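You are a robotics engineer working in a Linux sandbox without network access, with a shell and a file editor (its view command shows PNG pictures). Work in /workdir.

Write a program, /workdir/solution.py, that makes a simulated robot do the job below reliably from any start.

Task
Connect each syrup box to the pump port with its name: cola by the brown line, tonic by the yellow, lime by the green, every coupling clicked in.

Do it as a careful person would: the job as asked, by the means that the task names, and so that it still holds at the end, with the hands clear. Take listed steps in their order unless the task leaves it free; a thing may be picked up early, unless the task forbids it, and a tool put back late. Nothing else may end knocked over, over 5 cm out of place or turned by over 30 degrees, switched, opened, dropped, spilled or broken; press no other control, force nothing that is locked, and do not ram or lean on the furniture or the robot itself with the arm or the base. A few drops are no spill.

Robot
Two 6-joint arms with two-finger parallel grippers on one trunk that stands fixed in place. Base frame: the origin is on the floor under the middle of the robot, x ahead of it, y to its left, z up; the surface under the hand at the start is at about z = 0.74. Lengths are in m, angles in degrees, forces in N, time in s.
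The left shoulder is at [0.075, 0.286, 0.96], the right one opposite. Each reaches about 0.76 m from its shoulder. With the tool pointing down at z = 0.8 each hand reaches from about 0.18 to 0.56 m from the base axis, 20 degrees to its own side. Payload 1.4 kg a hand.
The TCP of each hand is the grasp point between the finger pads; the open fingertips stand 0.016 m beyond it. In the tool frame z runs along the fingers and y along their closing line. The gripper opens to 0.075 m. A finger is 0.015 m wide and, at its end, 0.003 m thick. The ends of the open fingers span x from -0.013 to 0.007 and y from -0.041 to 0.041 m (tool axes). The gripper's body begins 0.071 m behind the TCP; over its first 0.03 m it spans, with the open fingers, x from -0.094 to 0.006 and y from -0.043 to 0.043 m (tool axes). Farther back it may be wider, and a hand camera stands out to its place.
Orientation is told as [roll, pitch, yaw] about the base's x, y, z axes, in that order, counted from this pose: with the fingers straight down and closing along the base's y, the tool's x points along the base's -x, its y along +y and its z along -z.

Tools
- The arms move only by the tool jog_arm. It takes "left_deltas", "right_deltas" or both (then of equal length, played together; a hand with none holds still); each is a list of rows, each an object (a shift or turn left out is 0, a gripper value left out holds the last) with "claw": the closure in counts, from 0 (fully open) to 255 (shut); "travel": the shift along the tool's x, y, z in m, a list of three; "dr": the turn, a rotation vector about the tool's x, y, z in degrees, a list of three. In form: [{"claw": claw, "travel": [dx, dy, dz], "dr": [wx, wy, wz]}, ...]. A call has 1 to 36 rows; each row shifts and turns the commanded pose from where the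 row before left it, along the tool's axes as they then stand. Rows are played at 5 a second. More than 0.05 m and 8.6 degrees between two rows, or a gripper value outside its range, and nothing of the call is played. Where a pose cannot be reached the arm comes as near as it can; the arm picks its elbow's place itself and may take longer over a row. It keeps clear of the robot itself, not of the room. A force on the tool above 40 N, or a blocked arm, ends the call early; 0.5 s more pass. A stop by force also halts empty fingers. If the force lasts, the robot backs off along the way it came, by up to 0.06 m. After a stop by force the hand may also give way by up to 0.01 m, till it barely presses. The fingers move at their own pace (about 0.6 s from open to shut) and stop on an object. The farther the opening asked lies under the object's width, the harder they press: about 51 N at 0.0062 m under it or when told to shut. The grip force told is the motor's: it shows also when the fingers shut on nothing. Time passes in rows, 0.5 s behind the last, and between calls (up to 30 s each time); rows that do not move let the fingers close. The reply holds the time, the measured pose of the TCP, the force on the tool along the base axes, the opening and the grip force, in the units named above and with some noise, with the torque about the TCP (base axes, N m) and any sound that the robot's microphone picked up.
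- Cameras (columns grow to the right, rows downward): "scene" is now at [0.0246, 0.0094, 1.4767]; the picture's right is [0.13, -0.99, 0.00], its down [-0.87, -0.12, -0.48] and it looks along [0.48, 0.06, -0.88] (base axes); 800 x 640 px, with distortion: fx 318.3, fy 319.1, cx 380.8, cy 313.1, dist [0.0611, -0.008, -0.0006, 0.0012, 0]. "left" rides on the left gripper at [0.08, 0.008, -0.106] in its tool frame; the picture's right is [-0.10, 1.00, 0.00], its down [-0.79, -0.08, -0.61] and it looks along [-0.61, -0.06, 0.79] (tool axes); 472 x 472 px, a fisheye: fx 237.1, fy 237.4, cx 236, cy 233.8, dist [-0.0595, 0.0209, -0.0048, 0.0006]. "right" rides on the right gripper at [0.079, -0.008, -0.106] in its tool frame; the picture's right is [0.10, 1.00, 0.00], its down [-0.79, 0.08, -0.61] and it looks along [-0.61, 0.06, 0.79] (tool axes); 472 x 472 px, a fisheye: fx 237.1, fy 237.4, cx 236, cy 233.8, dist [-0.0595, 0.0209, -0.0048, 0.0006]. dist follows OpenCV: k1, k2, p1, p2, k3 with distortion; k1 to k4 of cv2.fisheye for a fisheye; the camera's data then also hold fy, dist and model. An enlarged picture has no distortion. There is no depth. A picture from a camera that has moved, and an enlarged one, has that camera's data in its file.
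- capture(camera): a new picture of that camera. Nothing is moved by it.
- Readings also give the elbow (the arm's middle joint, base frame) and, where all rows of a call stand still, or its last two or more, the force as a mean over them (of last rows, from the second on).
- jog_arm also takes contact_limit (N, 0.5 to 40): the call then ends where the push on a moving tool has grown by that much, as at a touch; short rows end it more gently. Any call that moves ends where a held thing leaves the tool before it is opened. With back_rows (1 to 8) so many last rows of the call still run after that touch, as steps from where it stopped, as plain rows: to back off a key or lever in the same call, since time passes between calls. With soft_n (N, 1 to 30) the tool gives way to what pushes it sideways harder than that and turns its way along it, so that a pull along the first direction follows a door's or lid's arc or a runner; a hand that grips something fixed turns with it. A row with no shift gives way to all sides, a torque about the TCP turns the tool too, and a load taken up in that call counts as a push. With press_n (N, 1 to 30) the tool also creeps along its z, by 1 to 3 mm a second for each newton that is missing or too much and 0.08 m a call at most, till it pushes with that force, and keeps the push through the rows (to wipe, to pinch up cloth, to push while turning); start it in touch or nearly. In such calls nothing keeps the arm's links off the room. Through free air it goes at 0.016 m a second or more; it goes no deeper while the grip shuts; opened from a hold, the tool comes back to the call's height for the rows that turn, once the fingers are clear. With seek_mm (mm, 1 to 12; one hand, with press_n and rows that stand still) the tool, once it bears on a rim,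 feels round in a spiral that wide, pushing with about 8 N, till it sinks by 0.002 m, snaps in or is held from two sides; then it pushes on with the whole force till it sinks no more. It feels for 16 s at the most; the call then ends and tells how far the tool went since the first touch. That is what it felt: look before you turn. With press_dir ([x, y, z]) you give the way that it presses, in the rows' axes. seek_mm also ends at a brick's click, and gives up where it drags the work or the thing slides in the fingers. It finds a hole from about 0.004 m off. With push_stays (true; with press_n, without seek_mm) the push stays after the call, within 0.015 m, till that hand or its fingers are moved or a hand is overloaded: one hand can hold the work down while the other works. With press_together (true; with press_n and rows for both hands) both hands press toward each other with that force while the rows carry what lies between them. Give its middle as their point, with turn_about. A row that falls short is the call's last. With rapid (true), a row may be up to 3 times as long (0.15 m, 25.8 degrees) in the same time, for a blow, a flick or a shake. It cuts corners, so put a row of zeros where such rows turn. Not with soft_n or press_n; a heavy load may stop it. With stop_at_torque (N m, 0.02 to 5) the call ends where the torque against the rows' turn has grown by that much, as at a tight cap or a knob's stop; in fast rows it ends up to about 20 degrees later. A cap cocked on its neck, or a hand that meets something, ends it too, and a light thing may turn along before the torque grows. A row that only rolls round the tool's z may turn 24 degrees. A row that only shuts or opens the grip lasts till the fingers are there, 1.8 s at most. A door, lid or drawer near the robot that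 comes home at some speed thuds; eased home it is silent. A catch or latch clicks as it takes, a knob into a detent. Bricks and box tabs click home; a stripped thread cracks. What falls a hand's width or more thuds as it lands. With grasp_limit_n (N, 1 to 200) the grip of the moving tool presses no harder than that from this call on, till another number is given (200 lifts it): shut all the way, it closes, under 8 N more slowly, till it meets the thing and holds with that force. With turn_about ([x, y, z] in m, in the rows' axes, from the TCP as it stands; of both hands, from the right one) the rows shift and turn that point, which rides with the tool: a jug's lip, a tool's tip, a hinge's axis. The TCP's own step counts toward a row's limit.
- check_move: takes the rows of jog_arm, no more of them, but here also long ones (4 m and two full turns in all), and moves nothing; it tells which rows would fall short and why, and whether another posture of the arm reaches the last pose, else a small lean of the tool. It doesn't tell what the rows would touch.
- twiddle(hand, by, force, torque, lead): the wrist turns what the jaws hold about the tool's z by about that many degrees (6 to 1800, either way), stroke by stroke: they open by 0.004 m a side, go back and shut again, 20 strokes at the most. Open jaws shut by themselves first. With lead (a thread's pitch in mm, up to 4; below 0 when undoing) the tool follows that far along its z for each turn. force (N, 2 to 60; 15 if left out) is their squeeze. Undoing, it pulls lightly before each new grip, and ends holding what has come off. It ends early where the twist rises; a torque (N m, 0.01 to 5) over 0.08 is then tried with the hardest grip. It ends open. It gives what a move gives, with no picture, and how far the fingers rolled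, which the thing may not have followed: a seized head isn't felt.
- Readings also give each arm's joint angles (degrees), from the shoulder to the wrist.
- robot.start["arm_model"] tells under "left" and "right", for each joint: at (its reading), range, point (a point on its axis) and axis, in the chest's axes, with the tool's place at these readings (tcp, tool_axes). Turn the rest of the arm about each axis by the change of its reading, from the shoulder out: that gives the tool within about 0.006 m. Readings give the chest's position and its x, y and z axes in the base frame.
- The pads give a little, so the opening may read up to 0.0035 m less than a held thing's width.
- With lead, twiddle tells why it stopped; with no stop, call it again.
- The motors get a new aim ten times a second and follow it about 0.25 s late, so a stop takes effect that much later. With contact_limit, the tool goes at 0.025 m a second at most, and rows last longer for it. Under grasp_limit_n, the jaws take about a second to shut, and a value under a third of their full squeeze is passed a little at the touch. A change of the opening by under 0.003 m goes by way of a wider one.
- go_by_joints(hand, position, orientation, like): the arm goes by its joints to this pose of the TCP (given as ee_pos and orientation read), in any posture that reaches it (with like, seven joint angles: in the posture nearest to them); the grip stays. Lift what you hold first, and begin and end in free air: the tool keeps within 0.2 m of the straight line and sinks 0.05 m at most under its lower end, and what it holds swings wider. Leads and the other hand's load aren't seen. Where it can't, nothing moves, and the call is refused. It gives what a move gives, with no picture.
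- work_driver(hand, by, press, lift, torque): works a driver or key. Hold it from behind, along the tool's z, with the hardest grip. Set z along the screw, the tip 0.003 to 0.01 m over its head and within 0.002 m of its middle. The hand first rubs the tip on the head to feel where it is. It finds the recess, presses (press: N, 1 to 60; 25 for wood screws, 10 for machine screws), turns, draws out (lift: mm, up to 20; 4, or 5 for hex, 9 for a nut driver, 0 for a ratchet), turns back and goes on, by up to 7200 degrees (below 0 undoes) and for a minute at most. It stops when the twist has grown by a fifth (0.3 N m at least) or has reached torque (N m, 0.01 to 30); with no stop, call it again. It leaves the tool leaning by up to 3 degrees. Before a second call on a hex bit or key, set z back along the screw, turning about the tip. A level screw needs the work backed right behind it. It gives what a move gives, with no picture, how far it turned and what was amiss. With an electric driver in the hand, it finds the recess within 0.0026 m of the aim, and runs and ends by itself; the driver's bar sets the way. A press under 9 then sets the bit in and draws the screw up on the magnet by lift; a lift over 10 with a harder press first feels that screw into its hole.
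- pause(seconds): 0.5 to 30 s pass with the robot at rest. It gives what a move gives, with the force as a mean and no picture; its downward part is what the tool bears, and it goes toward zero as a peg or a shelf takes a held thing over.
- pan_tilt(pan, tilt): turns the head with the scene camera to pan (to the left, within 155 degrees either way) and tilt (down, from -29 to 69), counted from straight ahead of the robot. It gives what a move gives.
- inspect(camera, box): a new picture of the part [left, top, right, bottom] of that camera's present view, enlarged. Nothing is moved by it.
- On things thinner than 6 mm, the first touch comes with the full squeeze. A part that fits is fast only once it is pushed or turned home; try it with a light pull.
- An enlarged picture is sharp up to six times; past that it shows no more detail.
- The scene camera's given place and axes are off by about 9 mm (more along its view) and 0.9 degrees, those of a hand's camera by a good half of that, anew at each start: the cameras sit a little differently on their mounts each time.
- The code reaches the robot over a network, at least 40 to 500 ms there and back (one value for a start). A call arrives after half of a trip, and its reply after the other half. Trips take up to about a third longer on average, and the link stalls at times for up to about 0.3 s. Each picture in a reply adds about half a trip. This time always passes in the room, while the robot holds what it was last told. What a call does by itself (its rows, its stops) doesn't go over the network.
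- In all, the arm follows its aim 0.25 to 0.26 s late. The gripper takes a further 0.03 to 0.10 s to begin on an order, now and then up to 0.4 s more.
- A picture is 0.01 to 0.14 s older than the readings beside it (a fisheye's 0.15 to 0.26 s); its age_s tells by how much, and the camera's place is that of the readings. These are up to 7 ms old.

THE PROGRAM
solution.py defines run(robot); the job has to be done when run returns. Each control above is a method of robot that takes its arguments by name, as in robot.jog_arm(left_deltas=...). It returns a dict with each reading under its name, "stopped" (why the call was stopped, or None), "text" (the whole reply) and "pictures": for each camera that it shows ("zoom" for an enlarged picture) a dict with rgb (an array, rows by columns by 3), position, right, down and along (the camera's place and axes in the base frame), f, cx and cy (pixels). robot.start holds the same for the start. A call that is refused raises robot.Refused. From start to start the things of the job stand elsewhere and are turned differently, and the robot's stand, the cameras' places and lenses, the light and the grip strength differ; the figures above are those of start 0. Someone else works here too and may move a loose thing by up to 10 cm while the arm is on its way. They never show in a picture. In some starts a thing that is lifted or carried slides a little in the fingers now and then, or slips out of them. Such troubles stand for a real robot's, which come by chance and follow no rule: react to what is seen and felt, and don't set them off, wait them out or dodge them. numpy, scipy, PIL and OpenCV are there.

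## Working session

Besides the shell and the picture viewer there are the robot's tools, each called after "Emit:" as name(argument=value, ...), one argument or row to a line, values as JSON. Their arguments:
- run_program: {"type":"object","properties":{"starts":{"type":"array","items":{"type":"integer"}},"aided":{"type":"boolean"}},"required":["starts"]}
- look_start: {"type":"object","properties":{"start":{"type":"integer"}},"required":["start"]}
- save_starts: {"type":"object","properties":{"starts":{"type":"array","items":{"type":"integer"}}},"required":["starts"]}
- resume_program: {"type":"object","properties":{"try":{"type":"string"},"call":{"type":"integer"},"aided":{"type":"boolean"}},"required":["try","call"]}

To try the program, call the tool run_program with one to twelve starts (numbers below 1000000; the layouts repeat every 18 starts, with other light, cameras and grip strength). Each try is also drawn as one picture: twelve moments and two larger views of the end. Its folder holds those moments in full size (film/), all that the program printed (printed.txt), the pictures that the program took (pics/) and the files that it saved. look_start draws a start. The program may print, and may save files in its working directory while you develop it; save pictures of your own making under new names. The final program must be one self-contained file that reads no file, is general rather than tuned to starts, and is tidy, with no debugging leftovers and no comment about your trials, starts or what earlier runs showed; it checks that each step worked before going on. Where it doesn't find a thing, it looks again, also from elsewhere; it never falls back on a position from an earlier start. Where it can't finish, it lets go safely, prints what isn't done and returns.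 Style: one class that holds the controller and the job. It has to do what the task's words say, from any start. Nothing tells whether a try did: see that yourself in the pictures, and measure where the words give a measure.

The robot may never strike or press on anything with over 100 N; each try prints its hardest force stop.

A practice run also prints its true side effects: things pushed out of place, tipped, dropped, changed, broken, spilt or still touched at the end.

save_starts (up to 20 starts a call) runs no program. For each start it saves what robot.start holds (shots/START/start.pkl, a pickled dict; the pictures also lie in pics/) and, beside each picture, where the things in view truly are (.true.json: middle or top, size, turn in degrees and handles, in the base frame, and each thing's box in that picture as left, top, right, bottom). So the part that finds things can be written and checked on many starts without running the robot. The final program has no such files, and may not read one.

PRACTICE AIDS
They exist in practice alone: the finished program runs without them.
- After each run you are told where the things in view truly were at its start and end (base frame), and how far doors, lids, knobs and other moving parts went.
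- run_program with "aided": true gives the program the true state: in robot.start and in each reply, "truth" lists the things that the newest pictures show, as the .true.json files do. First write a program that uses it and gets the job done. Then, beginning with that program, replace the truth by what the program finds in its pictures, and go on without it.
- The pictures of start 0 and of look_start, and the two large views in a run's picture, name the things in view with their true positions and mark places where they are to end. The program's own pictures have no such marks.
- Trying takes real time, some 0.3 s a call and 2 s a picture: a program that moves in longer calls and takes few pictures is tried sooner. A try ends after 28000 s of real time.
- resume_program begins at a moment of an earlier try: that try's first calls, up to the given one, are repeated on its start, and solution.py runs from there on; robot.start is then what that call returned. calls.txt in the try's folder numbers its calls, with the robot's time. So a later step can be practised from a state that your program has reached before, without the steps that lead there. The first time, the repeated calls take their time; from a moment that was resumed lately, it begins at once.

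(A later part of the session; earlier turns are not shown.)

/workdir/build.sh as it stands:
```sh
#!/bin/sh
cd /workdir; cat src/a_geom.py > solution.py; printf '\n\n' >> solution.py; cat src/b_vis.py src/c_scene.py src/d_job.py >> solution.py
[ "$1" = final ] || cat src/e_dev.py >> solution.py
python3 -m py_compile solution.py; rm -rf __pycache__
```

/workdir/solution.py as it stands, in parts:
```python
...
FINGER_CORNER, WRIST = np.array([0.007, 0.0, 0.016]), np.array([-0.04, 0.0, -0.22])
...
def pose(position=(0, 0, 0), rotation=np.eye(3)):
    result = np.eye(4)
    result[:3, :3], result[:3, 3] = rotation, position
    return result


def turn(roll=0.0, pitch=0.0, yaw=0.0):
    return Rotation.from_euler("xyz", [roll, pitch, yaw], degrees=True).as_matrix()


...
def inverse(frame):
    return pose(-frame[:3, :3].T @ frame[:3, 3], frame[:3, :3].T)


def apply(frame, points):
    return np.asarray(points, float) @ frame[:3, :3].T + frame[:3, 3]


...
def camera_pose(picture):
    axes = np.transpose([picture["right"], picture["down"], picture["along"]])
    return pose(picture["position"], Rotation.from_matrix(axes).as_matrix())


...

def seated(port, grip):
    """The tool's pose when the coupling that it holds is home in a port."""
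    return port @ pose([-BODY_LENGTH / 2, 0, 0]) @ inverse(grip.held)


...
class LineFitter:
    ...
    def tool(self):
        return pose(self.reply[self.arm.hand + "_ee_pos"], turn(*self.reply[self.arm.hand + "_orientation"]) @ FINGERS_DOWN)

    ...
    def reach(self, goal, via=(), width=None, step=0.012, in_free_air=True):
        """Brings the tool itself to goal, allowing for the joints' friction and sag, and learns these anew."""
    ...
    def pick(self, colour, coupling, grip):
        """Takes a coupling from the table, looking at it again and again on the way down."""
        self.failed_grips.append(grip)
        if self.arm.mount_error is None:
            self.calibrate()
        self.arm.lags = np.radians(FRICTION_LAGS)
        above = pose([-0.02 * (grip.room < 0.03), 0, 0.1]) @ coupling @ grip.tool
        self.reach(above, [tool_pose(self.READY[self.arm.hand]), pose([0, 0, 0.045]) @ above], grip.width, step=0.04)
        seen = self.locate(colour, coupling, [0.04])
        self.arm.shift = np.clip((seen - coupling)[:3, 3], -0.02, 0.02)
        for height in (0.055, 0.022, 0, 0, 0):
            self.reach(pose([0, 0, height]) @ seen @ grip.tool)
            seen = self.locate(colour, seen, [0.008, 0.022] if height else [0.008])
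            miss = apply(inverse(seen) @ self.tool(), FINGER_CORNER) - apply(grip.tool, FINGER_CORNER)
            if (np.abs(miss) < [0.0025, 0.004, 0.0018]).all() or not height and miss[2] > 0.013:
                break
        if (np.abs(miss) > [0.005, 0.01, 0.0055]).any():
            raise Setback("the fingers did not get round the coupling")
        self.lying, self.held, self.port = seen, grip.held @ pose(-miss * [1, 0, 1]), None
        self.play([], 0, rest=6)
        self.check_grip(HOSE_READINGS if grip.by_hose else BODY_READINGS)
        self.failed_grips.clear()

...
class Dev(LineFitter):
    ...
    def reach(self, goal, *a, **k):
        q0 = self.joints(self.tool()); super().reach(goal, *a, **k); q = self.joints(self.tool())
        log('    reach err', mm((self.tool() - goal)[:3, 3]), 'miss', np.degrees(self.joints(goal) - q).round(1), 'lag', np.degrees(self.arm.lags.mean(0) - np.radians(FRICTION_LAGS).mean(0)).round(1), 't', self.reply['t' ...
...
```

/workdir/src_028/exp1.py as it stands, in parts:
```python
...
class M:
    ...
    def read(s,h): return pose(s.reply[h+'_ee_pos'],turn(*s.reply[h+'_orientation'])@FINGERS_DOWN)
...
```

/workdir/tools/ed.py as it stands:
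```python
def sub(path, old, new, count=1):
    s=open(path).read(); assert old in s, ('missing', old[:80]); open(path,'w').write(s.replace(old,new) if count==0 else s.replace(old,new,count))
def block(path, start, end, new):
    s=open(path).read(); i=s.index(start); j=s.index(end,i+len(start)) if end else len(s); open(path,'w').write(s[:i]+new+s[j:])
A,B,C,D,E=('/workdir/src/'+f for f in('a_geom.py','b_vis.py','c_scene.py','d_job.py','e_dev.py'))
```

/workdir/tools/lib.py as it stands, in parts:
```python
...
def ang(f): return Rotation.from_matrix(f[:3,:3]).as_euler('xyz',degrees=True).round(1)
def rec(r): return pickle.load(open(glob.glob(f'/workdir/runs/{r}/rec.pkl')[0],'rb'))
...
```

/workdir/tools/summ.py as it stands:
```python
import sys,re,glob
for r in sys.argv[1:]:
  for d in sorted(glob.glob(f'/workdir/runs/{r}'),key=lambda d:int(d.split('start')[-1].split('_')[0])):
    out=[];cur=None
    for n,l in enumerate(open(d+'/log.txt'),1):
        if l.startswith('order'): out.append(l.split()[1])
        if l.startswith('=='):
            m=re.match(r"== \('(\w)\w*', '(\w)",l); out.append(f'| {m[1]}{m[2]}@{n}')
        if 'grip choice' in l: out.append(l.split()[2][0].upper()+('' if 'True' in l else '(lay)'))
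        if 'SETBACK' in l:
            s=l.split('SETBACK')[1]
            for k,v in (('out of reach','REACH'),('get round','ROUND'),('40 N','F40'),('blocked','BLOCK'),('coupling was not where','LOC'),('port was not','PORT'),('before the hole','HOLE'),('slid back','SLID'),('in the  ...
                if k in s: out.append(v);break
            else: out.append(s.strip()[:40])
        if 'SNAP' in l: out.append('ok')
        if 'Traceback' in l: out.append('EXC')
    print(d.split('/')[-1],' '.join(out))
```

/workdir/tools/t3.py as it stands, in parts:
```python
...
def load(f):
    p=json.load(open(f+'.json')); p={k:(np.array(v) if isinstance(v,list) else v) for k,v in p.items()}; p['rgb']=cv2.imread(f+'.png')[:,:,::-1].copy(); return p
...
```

```bash
cd /workdir && cp -r src src_031 && cat > /tmp/e.py <<'EOF'
exec(open('/workdir/tools/ed.py').read())
sub(C,'''def seated(port, grip):''','''def levelled(coupling):
    """The coupling's pose, rolled about its axis no more than the hand's own lean can make it seem."""
    roll = np.degrees(np.arcsin(coupling[2, 1]))
    return coupling @ pose(rotation=turn(roll=np.clip(roll, -6, 6) - roll))


def seated(port, grip):''')
sub(D,'self.reach(pose([0, 0, height]) @ seen @ grip.tool)','self.reach(pose([0, 0, height]) @ levelled(seen) @ grip.tool)')
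sub(D,'miss = apply(inverse(seen) @ self.tool(), FINGER_CORNER)','miss = apply(inverse(levelled(seen)) @ self.tool(), FINGER_CORNER)')
sub(D,'self.lying, self.held, self.port = seen, grip.held','self.lying, self.held, self.port = levelled(seen), grip.held')
EOF
python3 /tmp/e.py; cat > /tmp/t.py <<'EOF'
exec(open('/workdir/tools/lib.py').read())
for r in (-20,-3,17): print(ang(levelled(pose([.4,0,.75],turn(r,10,60)))))
import collections
v=[]
for d in glob.glob('/workdir/runs/026_*'):
    for x in pickle.load(open(d+'/rec.pkl','rb')):
        if x['fn']=='find_lying_coupling' and x['out'][2]>.7:
            C=camera_pose(x['args'][0]); v.append(np.degrees(np.arcsin((C@x['out'][0])[2,1])))
print(len(v),np.percentile(np.abs(v),[50,90,99,100]))
EOF
python3 /tmp/t.py; python3 tools/fake.py | tail -2; ./build.sh && cat >> solution.py <<'EOF'
Dev.faults = [(('box', 'TONIC'), 'high'), (('box', 'LIME'), 'high'), (('pump', 'TONIC'), 'high'), (('box', 'COLA'), 'high'), (('pump', 'LIME'), 'high')]
EOF
python3 -m py_compile solution.py; rm -rf __pycache__
```

```text
[-6.3 10.  60. ]
[-3. 10. 60.]
[ 6.3 10.  60. ]
348 [1.9051 4.8251 9.0022 9.312 ]
attempts 6 plugged 6 t 137.0
rows 788 40.9s
```

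Emit:
run_program(
  starts=[232,227,225,218,233,221],
)

```text
start 232: the program ran to its end; ended at 759 s after 430 calls; force stops 0; side effects: none; picture: runs/032_start232/film.png
truly, at the start (base frame, m): green line middle [0.482, 0.14, 0.744]; green coupling middle [0.482, 0.406, 0.749], turned 178.0 degrees; green coupling middle [0.482, -0.126, 0.749], turned 177.0 degrees; brown line middle [0.444, 0.162, 0.744]; brown coupling middle [0.445, 0.428, 0.749], turned 177.0 degrees; brown coupling middle [0.444, -0.104, 0.749], turned 177.0 degrees; yellow line middle [0.363, 0.161, 0.744]; yellow coupling middle [0.345, 0.426, 0.749], turned -179.0 degrees; yellow coupling middle [0.381, -0.104, 0.749], turned -179.0 degrees; small green bottle middle [0.315, -0.465, 0.802], turned -14.0 degrees; small purple bottle middle [0.4, -0.465, 0.802], turned 5.0 degrees; small blue bottle middle [0.315, -0.575, 0.802], turned -7.0 degrees; small orange bottle middle [0.4, -0.575, 0.802], turned 9.0 degrees; lime syrup box middle [0.621, 0.2, 0.786], turned -90.0 degrees; tonic syrup box middle [0.621, 0.305, 0.786], turned -90.0 degrees; bitters stand middle [0.615, -0.505, 0.76], turned 0.0 degrees
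truly, at the end (base frame, m): green line middle [0.405, 0.137, 0.76]; green coupling middle [0.527, 0.201, 0.782], turned -83.0 degrees; green coupling middle [0.525, 0.002, 0.782], turned 173.0 degrees; brown line middle [0.413, 0.231, 0.759]; brown coupling middle [0.527, 0.41, 0.782], turned 52.0 degrees; brown coupling middle [0.526, 0.082, 0.782], turned -154.0 degrees; yellow line middle [0.426, 0.115, 0.771]; yellow coupling middle [0.527, 0.305, 0.782], turned 90.0 degrees; yellow coupling middle [0.524, -0.077, 0.782], turned 93.0 degrees; small green bottle middle [0.315, -0.465, 0.802], turned -14.0 degrees; small purple bottle middle [0.4, -0.465, 0.802], turned 5.0 degrees; small blue bottle middle [0.315, -0.575, 0.802], turned -7.0 degrees; teal takeaway box left front ear middle [0.357, 0.574, 0.741], turned to 0.0 degrees (shut 90.0, open 0.0); small orange bottle middle [0.4, -0.575, 0.802], turned 9.0 degrees; teal takeaway box inner wall middle [0.456, 0.529, 0.741], turned to 0.0 degrees (shut 90.0, open 0.0); teal takeaway box wall top middle [0.456, 0.552, 0.741], turned to 0.0 degrees (shut 90.0, open 0.0)
truly, parts that move: teal takeaway box left front ear turns from 90 (shut) to 0 (open) degrees: 0 at the start, 0 to 0 on the way, 0 at the end; teal takeaway box inner wall turns from 90 (shut) to 0 (open) degrees: 0 at the start, 0 to 0 on the way, 0 at the end; teal takeaway box wall top turns from 90 (shut) to 0 (open) degrees: 0 at the start, 0 to 0 on the way, 0 at the end; teal takeaway box front wall turns from 90 (shut) to 0 (open) degrees: 0 at the start, 0 to 0 on the way, 0 at the end; teal takeaway box right front ear turns from 90 (shut) to 0 (open) degrees: 0 at the start, 0 to 0 on the way, 0 at the end; teal takeaway box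 left side turns from 90 (shut) to 0 (open) degrees: -0 at the start, -0 to -0 on the way, -0 at the end
LIME pump: the fingers did not hold the coupling squarely
LIME box: the fingers did not hold the coupling squarely
TONIC box: the fingers did not hold the coupling squarely
TONIC pump: the fingers did not hold the coupling squarely
TONIC pump: a pose was out of reach
TONIC pump: the coupling was not to be seen in the fingers
COLA box: the fingers did not hold the coupling squarely
All three lines are connected and every coupling has clicked in.
attempts 15 plugged 6 t 757.9

start 227: the program ran to its end; ended at 833 s after 530 calls; force stops 1, the hardest at 42 N; side effects: none; picture: runs/032_start227/film.png
truly, at the start (base frame, m): green line middle [0.497, 0.038, 0.744]; green coupling middle [0.513, 0.304, 0.749], turned 174.0 degrees; green coupling middle [0.482, -0.227, 0.749], turned 174.0 degrees; brown line middle [0.445, 0.013, 0.744]; brown coupling middle [0.447, 0.28, 0.749], turned 177.0 degrees; brown coupling middle [0.444, -0.252, 0.749], turned 176.0 degrees; yellow line middle [0.357, 0.026, 0.744]; yellow coupling middle [0.381, 0.291, 0.749], turned 172.0 degrees; yellow coupling middle [0.332, -0.239, 0.749], turned 172.0 degrees; small green bottle middle [0.315, -0.615, 0.802], turned -14.0 degrees; small purple bottle middle [0.4, -0.615, 0.802], turned 5.0 degrees; small blue bottle middle [0.315, -0.725, 0.802], turned -7.0 degrees; small orange bottle middle [0.4, -0.725, 0.802], turned 9.0 degrees; lime syrup box middle [0.621, 0.05, 0.786], turned -90.0 degrees; tonic syrup box middle [0.621, 0.155, 0.786], turned -90.0 degrees; teal takeaway box inner wall middle [0.455, 0.379, 0.741], turned to 0.0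 degrees (shut 90.0, open 0.0)
truly, at the end (base frame, m): green line middle [0.397, -0.052, 0.758]; green coupling middle [0.527, 0.05, 0.782], turned -125.0 degrees; green coupling middle [0.524, -0.185, 0.782], turned 43.0 degrees; brown line middle [0.422, 0.076, 0.763]; brown coupling middle [0.527, 0.26, 0.782], turned -28.0 degrees; brown coupling middle [0.526, -0.105, 0.781], turned -180.0 degrees; yellow line middle [0.44, -0.056, 0.771]; yellow coupling middle [0.527, 0.154, 0.782], turned -114.0 degrees; yellow coupling middle [0.522, -0.264, 0.782], turned -123.0 degrees; teal takeaway box left front ear middle [0.357, 0.423, 0.741], turned to 0.0 degrees (shut 90.0, open 0.0); teal takeaway box left side middle [0.357, 0.528, 0.741], turned to 0.0 degrees (shut 90.0, open 0.0); small green bottle middle [0.315, -0.615, 0.802], turned -14.0 degrees; small purple bottle middle [0.4, -0.615, 0.802], turned 5.0 degrees; teal takeaway box front wall middle [0.455, 0.424, 0.741], turned to -0.0 degrees (shut 90.0, open 0.0); teal takeaway box wall top middle [0.455, 0.401, 0.741], turned to 0.0 degrees (shut 90.0, open 0.0); teal takeaway box left back ear middle [0.357, 0.631, 0.741], turned to 0.0 degrees (shut 90.0, open 0.0)
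truly, parts that move: teal takeaway box inner wall turns from 90 (shut) to 0 (open) degrees: 0 at the start, 0 to 0 on the way, 0 at the end; teal takeaway box left front ear turns from 90 (shut) to 0 (open) degrees: 0 at the start, 0 to 0 on the way, 0 at the end; teal takeaway box left side turns from 90 (shut) to 0 (open) degrees: 0 at the start, 0 to 0 on the way, 0 at the end; teal takeaway box front wall turns from 90 (shut) to 0 (open) degrees: -0 at the start, -0 to -0 on the way, -0 at the end; teal takeaway box wall top turns from 90 (shut) to 0 (open) degrees: 0 at the start, 0 to 0 on the way, 0 at the end; teal takeaway box left back ear turns from 90 (shut) to 0 (open) degrees: 0 at the start, 0 to 0 on the way, 0 at the end; teal takeaway box right front ear turns from 90 (shut) to 0 (open) degrees: 0 at the start, 0 to 0 on the way, 0 at the end
LIME pump: the fingers did not hold the coupling squarely
LIME box: the fingers did not hold the coupling squarely
LIME box: the coupling was not to be seen
LIME box: the coupling was not to be seen
LIME box: the coupling was not to be seen
LIME box: the coupling was not to be seen
LIME box: the coupling was not to be seen
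TONIC box: the fingers did not hold the coupling squarely
TONIC pump: the fingers did not hold the coupling squarely
TONIC pump: stopped in row 7 (right hand): the force on the tool passed its limit at 42 N (the readings are from after the stop); the commanded pose is now the measured one
COLA box: the fingers did not hold the coupling squarely
All three lines are connected and every coupling has clicked in.
attempts 21 plugged 6 t 831.3

start 225: the program ran to its end; ended at 612 s after 390 calls; force stops 0; side effects: none; picture: runs/032_start225/film.png
truly, at the start (base frame, m): green line middle [0.447, 0.146, 0.744]; green coupling middle [0.453, 0.412, 0.749], turned 176.0 degrees; green coupling middle [0.441, -0.12, 0.749], turned 176.0 degrees; brown line middle [0.387, 0.18, 0.744]; brown coupling middle [0.375, 0.446, 0.749], turned 180.0 degrees; brown coupling middle [0.4, -0.086, 0.749], turned 180.0 degrees; yellow line middle [0.339, 0.169, 0.744]; yellow coupling middle [0.336, 0.435, 0.749], turned 177.0 degrees; yellow coupling middle [0.341, -0.097, 0.749], turned 178.0 degrees; teal takeaway box left front ear middle [0.307, 0.573, 0.741], turned to 0.0 degrees (shut 90.0, open 0.0); teal takeaway box inner wall middle [0.405, 0.529, 0.741], turned to 0.0 degrees (shut 90.0, open 0.0); teal takeaway box wall top middle [0.405, 0.551, 0.741], turned to 0.0 degrees (shut 90.0, open 0.0); teal takeaway box front wall middle [0.405, 0.574, 0.741], turned to -0.0 degrees (shut 90.0, open 0.0); teal takeaway box left side middle [0.307, 0.678, 0.741], turned to 0.0 degrees (shut 90.0, open 0.0); teal takeaway box middle [0.405, 0.678, 0.741], turned 0.0 degrees; syrup pump unit middle [0.554, -0.003, 0.794], turned -92.0 degrees
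truly, at the end (base frame, m): green line middle [0.359, 0.133, 0.763]; green coupling middle [0.477, 0.2, 0.782], turned -106.0 degrees; green coupling middle [0.477, -0.007, 0.782], turned 155.0 degrees; brown line middle [0.368, 0.231, 0.76]; brown coupling middle [0.477, 0.41, 0.782], turned 137.0 degrees; brown coupling middle [0.477, 0.072, 0.782], turned 171.0 degrees; yellow line middle [0.381, 0.108, 0.761]; yellow coupling middle [0.477, 0.304, 0.782], turned -34.0 degrees; yellow coupling middle [0.476, -0.087, 0.782], turned 112.0 degrees; small green bottle middle [0.265, -0.465, 0.802], turned -14.0 degrees; small purple bottle middle [0.35, -0.465, 0.802], turned 5.0 degrees; small blue bottle middle [0.265, -0.575, 0.802], turned -7.0 degrees; small orange bottle middle [0.35, -0.575, 0.802], turned 9.0 degrees; teal takeaway box left front ear middle [0.307, 0.573, 0.741], turned to -0.0 degrees (shut 90.0, open 0.0); teal takeaway box inner wall middle [0.405, 0.529, 0.741], turned to 0.0 degrees (shut 90.0, open 0.0); teal takeaway box wall top middle [0.405, 0.551, 0.741], turned to 0.0 degrees (shut 90.0, open 0.0)
truly, parts that move: teal takeaway box left front ear turns from 90 (shut) to 0 (open) degrees: 0 at the start, 0 to 0 on the way, -0 at the end; teal takeaway box inner wall turns from 90 (shut) to 0 (open) degrees: 0 at the start, 0 to 0 on the way, 0 at the end; teal takeaway box wall top turns from 90 (shut) to 0 (open) degrees: 0 at the start, 0 to 0 on the way, 0 at the end; teal takeaway box front wall turns from 90 (shut) to 0 (open) degrees: -0 at the start, -0 to -0 on the way, -0 at the end; teal takeaway box left side turns from 90 (shut) to 0 (open) degrees: 0 at the start, 0 to 0 on the way, 0 at the end; teal takeaway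 box right front ear turns from 90 (shut) to 0 (open) degrees: 0 at the start, 0 to 0 on the way, -0 at the end
LIME pump: the fingers did not hold the coupling squarely
LIME box: the coupling was not to be seen in the fingers
TONIC box: the fingers did not hold the coupling squarely
TONIC pump: the fingers did not hold the coupling squarely
COLA box: the fingers did not get round the coupling
COLA box: the fingers did not hold the coupling squarely
All three lines are connected and every coupling has clicked in.
attempts 13 plugged 6 t 611.5

start 218: the program ran to its end; ended at 853 s after 519 calls; force stops 3, the hardest at 45 N; side effects: none; picture: runs/032_start218/film.png
truly, at the start (base frame, m): green line middle [0.429, -0.016, 0.744]; green coupling middle [0.437, 0.25, 0.749], turned 176.0 degrees; green coupling middle [0.422, -0.281, 0.749], turned 175.0 degrees; brown line middle [0.383, -0.014, 0.744]; brown coupling middle [0.386, 0.252, 0.749], turned 177.0 degrees; brown coupling middle [0.38, -0.28, 0.749], turned 176.0 degrees; yellow line middle [0.308, -0.064, 0.744]; yellow coupling middle [0.306, 0.202, 0.749], turned 177.0 degrees; yellow coupling middle [0.31, -0.33, 0.749], turned 178.0 degrees; syrup pump unit middle [0.556, -0.21, 0.794], turned -88.0 degrees; lime syrup box middle [0.571, 0.0, 0.786], turned -90.0 degrees; tonic syrup box middle [0.571, 0.105, 0.786], turned -90.0 degrees; teal takeaway box inner wall middle [0.405, 0.329, 0.741], turned to 0.0 degrees (shut 90.0, open 0.0); cola syrup box middle [0.571, 0.21, 0.786], turned -90.0 degrees; teal takeaway box left front ear middle [0.307, 0.373, 0.741], turned to 0.0 degrees (shut 90.0, open 0.0); teal takeaway box wall top middle [0.405, 0.351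, 0.741], turned to 0.0 degrees (shut 90.0, open 0.0)
truly, at the end (base frame, m): green line middle [0.334, -0.09, 0.758]; green coupling middle [0.477, 0.0, 0.782], turned -125.0 degrees; green coupling middle [0.416, -0.233, 0.781], turned 109.0 degrees; brown line middle [0.366, 0.014, 0.771]; brown coupling middle [0.476, 0.209, 0.782], turned -89.0 degrees; brown coupling middle [0.402, -0.154, 0.782], turned 88.0 degrees; yellow line middle [0.382, -0.108, 0.769]; yellow coupling middle [0.477, 0.104, 0.782], turned -64.0 degrees; yellow coupling middle [0.43, -0.311, 0.782], turned -81.0 degrees; teal takeaway box left side middle [0.307, 0.478, 0.741], turned to 0.0 degrees (shut 90.0, open 0.0); teal takeaway box left front ear middle [0.307, 0.373, 0.741], turned to 0.0 degrees (shut 90.0, open 0.0); teal takeaway box left back ear middle [0.307, 0.581, 0.741], turned to 0.0 degrees (shut 90.0, open 0.0); teal takeaway box middle [0.405, 0.478, 0.741], turned 0.0 degrees; teal takeaway box front wall middle [0.405, 0.374, 0.741], turned to -0.0 degrees (shut 90.0, open 0.0); teal takeaway box wall top middle [0.405, 0.351, 0.741], turned to 0.0 degrees (shut 90.0, open 0.0); teal takeaway box back wall middle [0.405, 0.582, 0.741], turned to -0.0 degrees (shut 90.0, open 0.0)
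truly, parts that move: teal takeaway box inner wall turns from 90 (shut) to 0 (open) degrees: 0 at the start, 0 to 0 on the way, 0 at the end; teal takeaway box left front ear turns from 90 (shut) to 0 (open) degrees: 0 at the start, 0 to 0 on the way, 0 at the end; teal takeaway box wall top turns from 90 (shut) to 0 (open) degrees: 0 at the start, 0 to 0 on the way, 0 at the end; teal takeaway box left side turns from 90 (shut) to 0 (open) degrees: 0 at the start, 0 to 0 on the way, 0 at the end; teal takeaway box left back ear turns from 90 (shut) to 0 (open) degrees: 0 at the start, 0 to 0 on the way, 0 at the end; teal takeaway box front wall turns from 90 (shut) to 0 (open) degrees: -0 at the start, -0 to -0 on the way, -0 at the end; teal takeaway box back wall turns from 90 (shut) to 0 (open) degrees: -0 at the start, -0 to -0 on the way, -0 at the end; teal takeaway box right front ear turns from 90 (shut) to 0 (open) degrees: 0 at the start, 0 to 0 on the way, 0 at the end
LIME pump: the fingers did not hold the coupling squarely
LIME box: stopped in row 4 (left hand): the force on the tool passed its limit at 45 N (the readings are from after the stop); the commanded pose is now the measured one
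LIME box: the fingers did not get round the coupling
LIME box: the fingers did not hold the coupling squarely
LIME box: the coupling was not to be seen
LIME box: the coupling was not to be seen
LIME box: the coupling was not to be seen
TONIC box: the fingers did not hold the coupling squarely
TONIC pump: the fingers did not hold the coupling squarely
TONIC pump: stopped in row 1 (right hand): the force on the tool passed its limit at 40 N (the readings are from after the stop); the commanded pose is now the measured one
TONIC pump: the fingers did not get round the coupling
TONIC pump: stopped in row 18 (right hand): the force on the tool passed its limit at 40 N (the readings are from after the stop); the commanded pose is now the measured one
COLA box: the fingers did not hold the coupling squarely
All three lines are connected and every coupling has clicked in.
attempts 21 plugged 6 t 851.1

start 233: the program ran to its end; ended at 732 s after 442 calls; force stops 3, the hardest at 40 N; side effects: none; picture: runs/032_start233/film.png
truly, at the start (base frame, m): green line middle [0.449, 0.088, 0.744]; green coupling middle [0.452, 0.354, 0.749], turned 177.0 degrees; green coupling middle [0.445, -0.178, 0.749], turned 176.0 degrees; brown line middle [0.342, 0.028, 0.744]; brown coupling middle [0.405, 0.286, 0.749], turned 168.0 degrees; brown coupling middle [0.282, -0.231, 0.749], turned 169.0 degrees; yellow line middle [0.301, 0.054, 0.746]; yellow coupling middle [0.312, 0.308, 0.749], turned 157.0 degrees; yellow coupling middle [0.399, -0.185, 0.749], turned -53.0 degrees; syrup pump unit middle [0.554, -0.121, 0.794], turned -89.0 degrees; lime syrup box middle [0.571, 0.1, 0.786], turned -90.0 degrees; tonic syrup box middle [0.571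, 0.205, 0.786], turned -90.0 degrees
truly, at the end (base frame, m): green line middle [0.359, 0.02, 0.761]; green coupling middle [0.476, 0.1, 0.782], turned 112.0 degrees; green coupling middle [0.477, -0.122, 0.782], turned -123.0 degrees; brown line middle [0.371, 0.122, 0.759]; brown coupling middle [0.477, 0.31, 0.782], turned -7.0 degrees; brown coupling middle [0.476, -0.043, 0.782], turned -163.0 degrees; yellow line middle [0.385, -0.001, 0.762]; yellow coupling middle [0.477, 0.204, 0.782], turned -57.0 degrees; yellow coupling middle [0.477, -0.202, 0.782], turned -109.0 degrees; small green bottle middle [0.265, -0.565, 0.802], turned -14.0 degrees; teal takeaway box left front ear middle [0.307, 0.473, 0.741], turned to 0.0 degrees (shut 90.0, open 0.0); small purple bottle middle [0.35, -0.565, 0.802], turned 5.0 degrees; teal takeaway box left side middle [0.307, 0.578, 0.741], turned to 0.0 degrees (shut 90.0, open 0.0); teal takeaway box wall top middle [0.405, 0.451, 0.741], turned to 0.0 degrees (shut 90.0, open 0.0); teal takeaway box front wall middle [0.405, 0.474, 0.741], turned to -0.0 degrees (shut 90.0, open 0.0); teal takeaway box inner wall middle [0.405, 0.429, 0.741], turned to 0.0 degrees (shut 90.0, open 0.0)
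truly, parts that move: teal takeaway box left front ear turns from 90 (shut) to 0 (open) degrees: 0 at the start, 0 to 0 on the way, 0 at the end; teal takeaway box left side turns from 90 (shut) to 0 (open) degrees: 0 at the start, 0 to 0 on the way, 0 at the end; teal takeaway box wall top turns from 90 (shut) to 0 (open) degrees: 0 at the start, 0 to 0 on the way, 0 at the end; teal takeaway box front wall turns from 90 (shut) to 0 (open) degrees: -0 at the start, -0 to -0 on the way, -0 at the end; teal takeaway box inner wall turns from 90 (shut) to 0 (open) degrees: 0 at the start, 0 to 0 on the way, 0 at the end; teal takeaway box right front ear turns from 90 (shut) to 0 (open) degrees: 0 at the start, 0 to 0 on the way, 0 at the end
LIME pump: the fingers did not hold the coupling squarely
LIME box: the fingers did not hold the coupling squarely
LIME box: stopped in row 1 (left hand): the force on the tool passed its limit at 40 N (the readings are from after the stop); the commanded pose is now the measured one
TONIC box: the fingers did not hold the coupling squarely
TONIC pump: the fingers did not hold the coupling squarely
TONIC pump: stopped in row 3 (right hand): the force on the tool passed its limit at 40 N (the readings are from after the stop); the commanded pose is now the measured one
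TONIC pump: stopped in row 1 (right hand): the force on the tool passed its limit at 40 N (the readings are from after the stop); the commanded pose is now the measured one
COLA box: the fingers did not hold the coupling squarely
All three lines are connected and every coupling has clicked in.
attempts 16 plugged 6 t 730.4

start 221: the program ran to its end; ended at 651 s after 383 calls; force stops 0; side effects: none; picture: runs/032_start221/film.png
truly, at the start (base frame, m): green line middle [0.423, 0.046, 0.744]; green coupling middle [0.425, 0.312, 0.749], turned 177.0 degrees; green coupling middle [0.42, -0.22, 0.749], turned 176.0 degrees; brown line middle [0.375, 0.055, 0.744]; brown coupling middle [0.374, 0.321, 0.749], turned 177.0 degrees; brown coupling middle [0.376, -0.211, 0.749], turned 177.0 degrees; yellow line middle [0.282, 0.031, 0.744]; yellow coupling middle [0.304, 0.296, 0.749], turned 172.0 degrees; yellow coupling middle [0.259, -0.234, 0.749], turned 173.0 degrees; syrup pump unit middle [0.537, -0.109, 0.794], turned -90.0 degrees; lime syrup box middle [0.571, 0.1, 0.786], turned -90.0 degrees; tonic syrup box middle [0.571, 0.205, 0.786], turned -90.0 degrees; small green bottle middle [0.265, -0.565, 0.802], turned -14.0 degrees; small purple bottle middle [0.35, -0.565, 0.802], turned 5.0 degrees; cola syrup box middle [0.566, 0.311, 0.786], turned -90.0 degrees
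truly, at the end (base frame, m): green line middle [0.358, 0.024, 0.76]; green coupling middle [0.476, 0.1, 0.782], turned 88.0 degrees; green coupling middle [0.477, -0.116, 0.782], turned -175.0 degrees; brown line middle [0.369, 0.123, 0.758]; brown coupling middle [0.477, 0.311, 0.782], turned -43.0 degrees; brown coupling middle [0.476, -0.037, 0.782], turned 143.0 degrees; yellow line middle [0.385, 0.003, 0.774]; yellow coupling middle [0.477, 0.204, 0.782], turned 91.0 degrees; yellow coupling middle [0.476, -0.196, 0.782], turned 88.0 degrees; small green bottle middle [0.265, -0.565, 0.802], turned -14.0 degrees; teal takeaway box left front ear middle [0.307, 0.473, 0.741], turned to 0.0 degrees (shut 90.0, open 0.0); small purple bottle middle [0.35, -0.565, 0.802], turned 5.0 degrees; teal takeaway box left side middle [0.307, 0.578, 0.741], turned to 0.0 degrees (shut 90.0, open 0.0); teal takeaway box wall top middle [0.405, 0.451, 0.741], turned to 0.0 degrees (shut 90.0, open 0.0); teal takeaway box front wall middle [0.405, 0.474, 0.741], turned to -0.0 degrees (shut 90.0, open 0.0); teal takeaway box inner wall middle [0.405, 0.429, 0.741], turned to 0.0 degrees (shut 90.0, open 0.0)
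truly, parts that move: teal takeaway box left front ear turns from 90 (shut) to 0 (open) degrees: 0 at the start, 0 to 0 on the way, 0 at the end; teal takeaway box left side turns from 90 (shut) to 0 (open) degrees: 0 at the start, 0 to 0 on the way, 0 at the end; teal takeaway box wall top turns from 90 (shut) to 0 (open) degrees: 0 at the start, 0 to 0 on the way, 0 at the end; teal takeaway box inner wall turns from 90 (shut) to 0 (open) degrees: 0 at the start, 0 to 0 on the way, 0 at the end; teal takeaway box front wall turns from 90 (shut) to 0 (open) degrees: -0 at the start, -0 to -0 on the way, -0 at the end; teal takeaway box right front ear turns from 90 (shut) to 0 (open) degrees: 0 at the start, 0 to 0 on the way, 0 at the end
LIME pump: the fingers did not hold the coupling squarely
LIME box: the fingers did not hold the coupling squarely
TONIC box: the fingers did not hold the coupling squarely
TONIC pump: the fingers did not hold the coupling squarely
TONIC pump: the coupling was not where it had been seen
COLA box: the fingers did not hold the coupling squarely
All three lines are connected and every coupling has clicked in.
attempts 13 plugged 6 t 649.4
```

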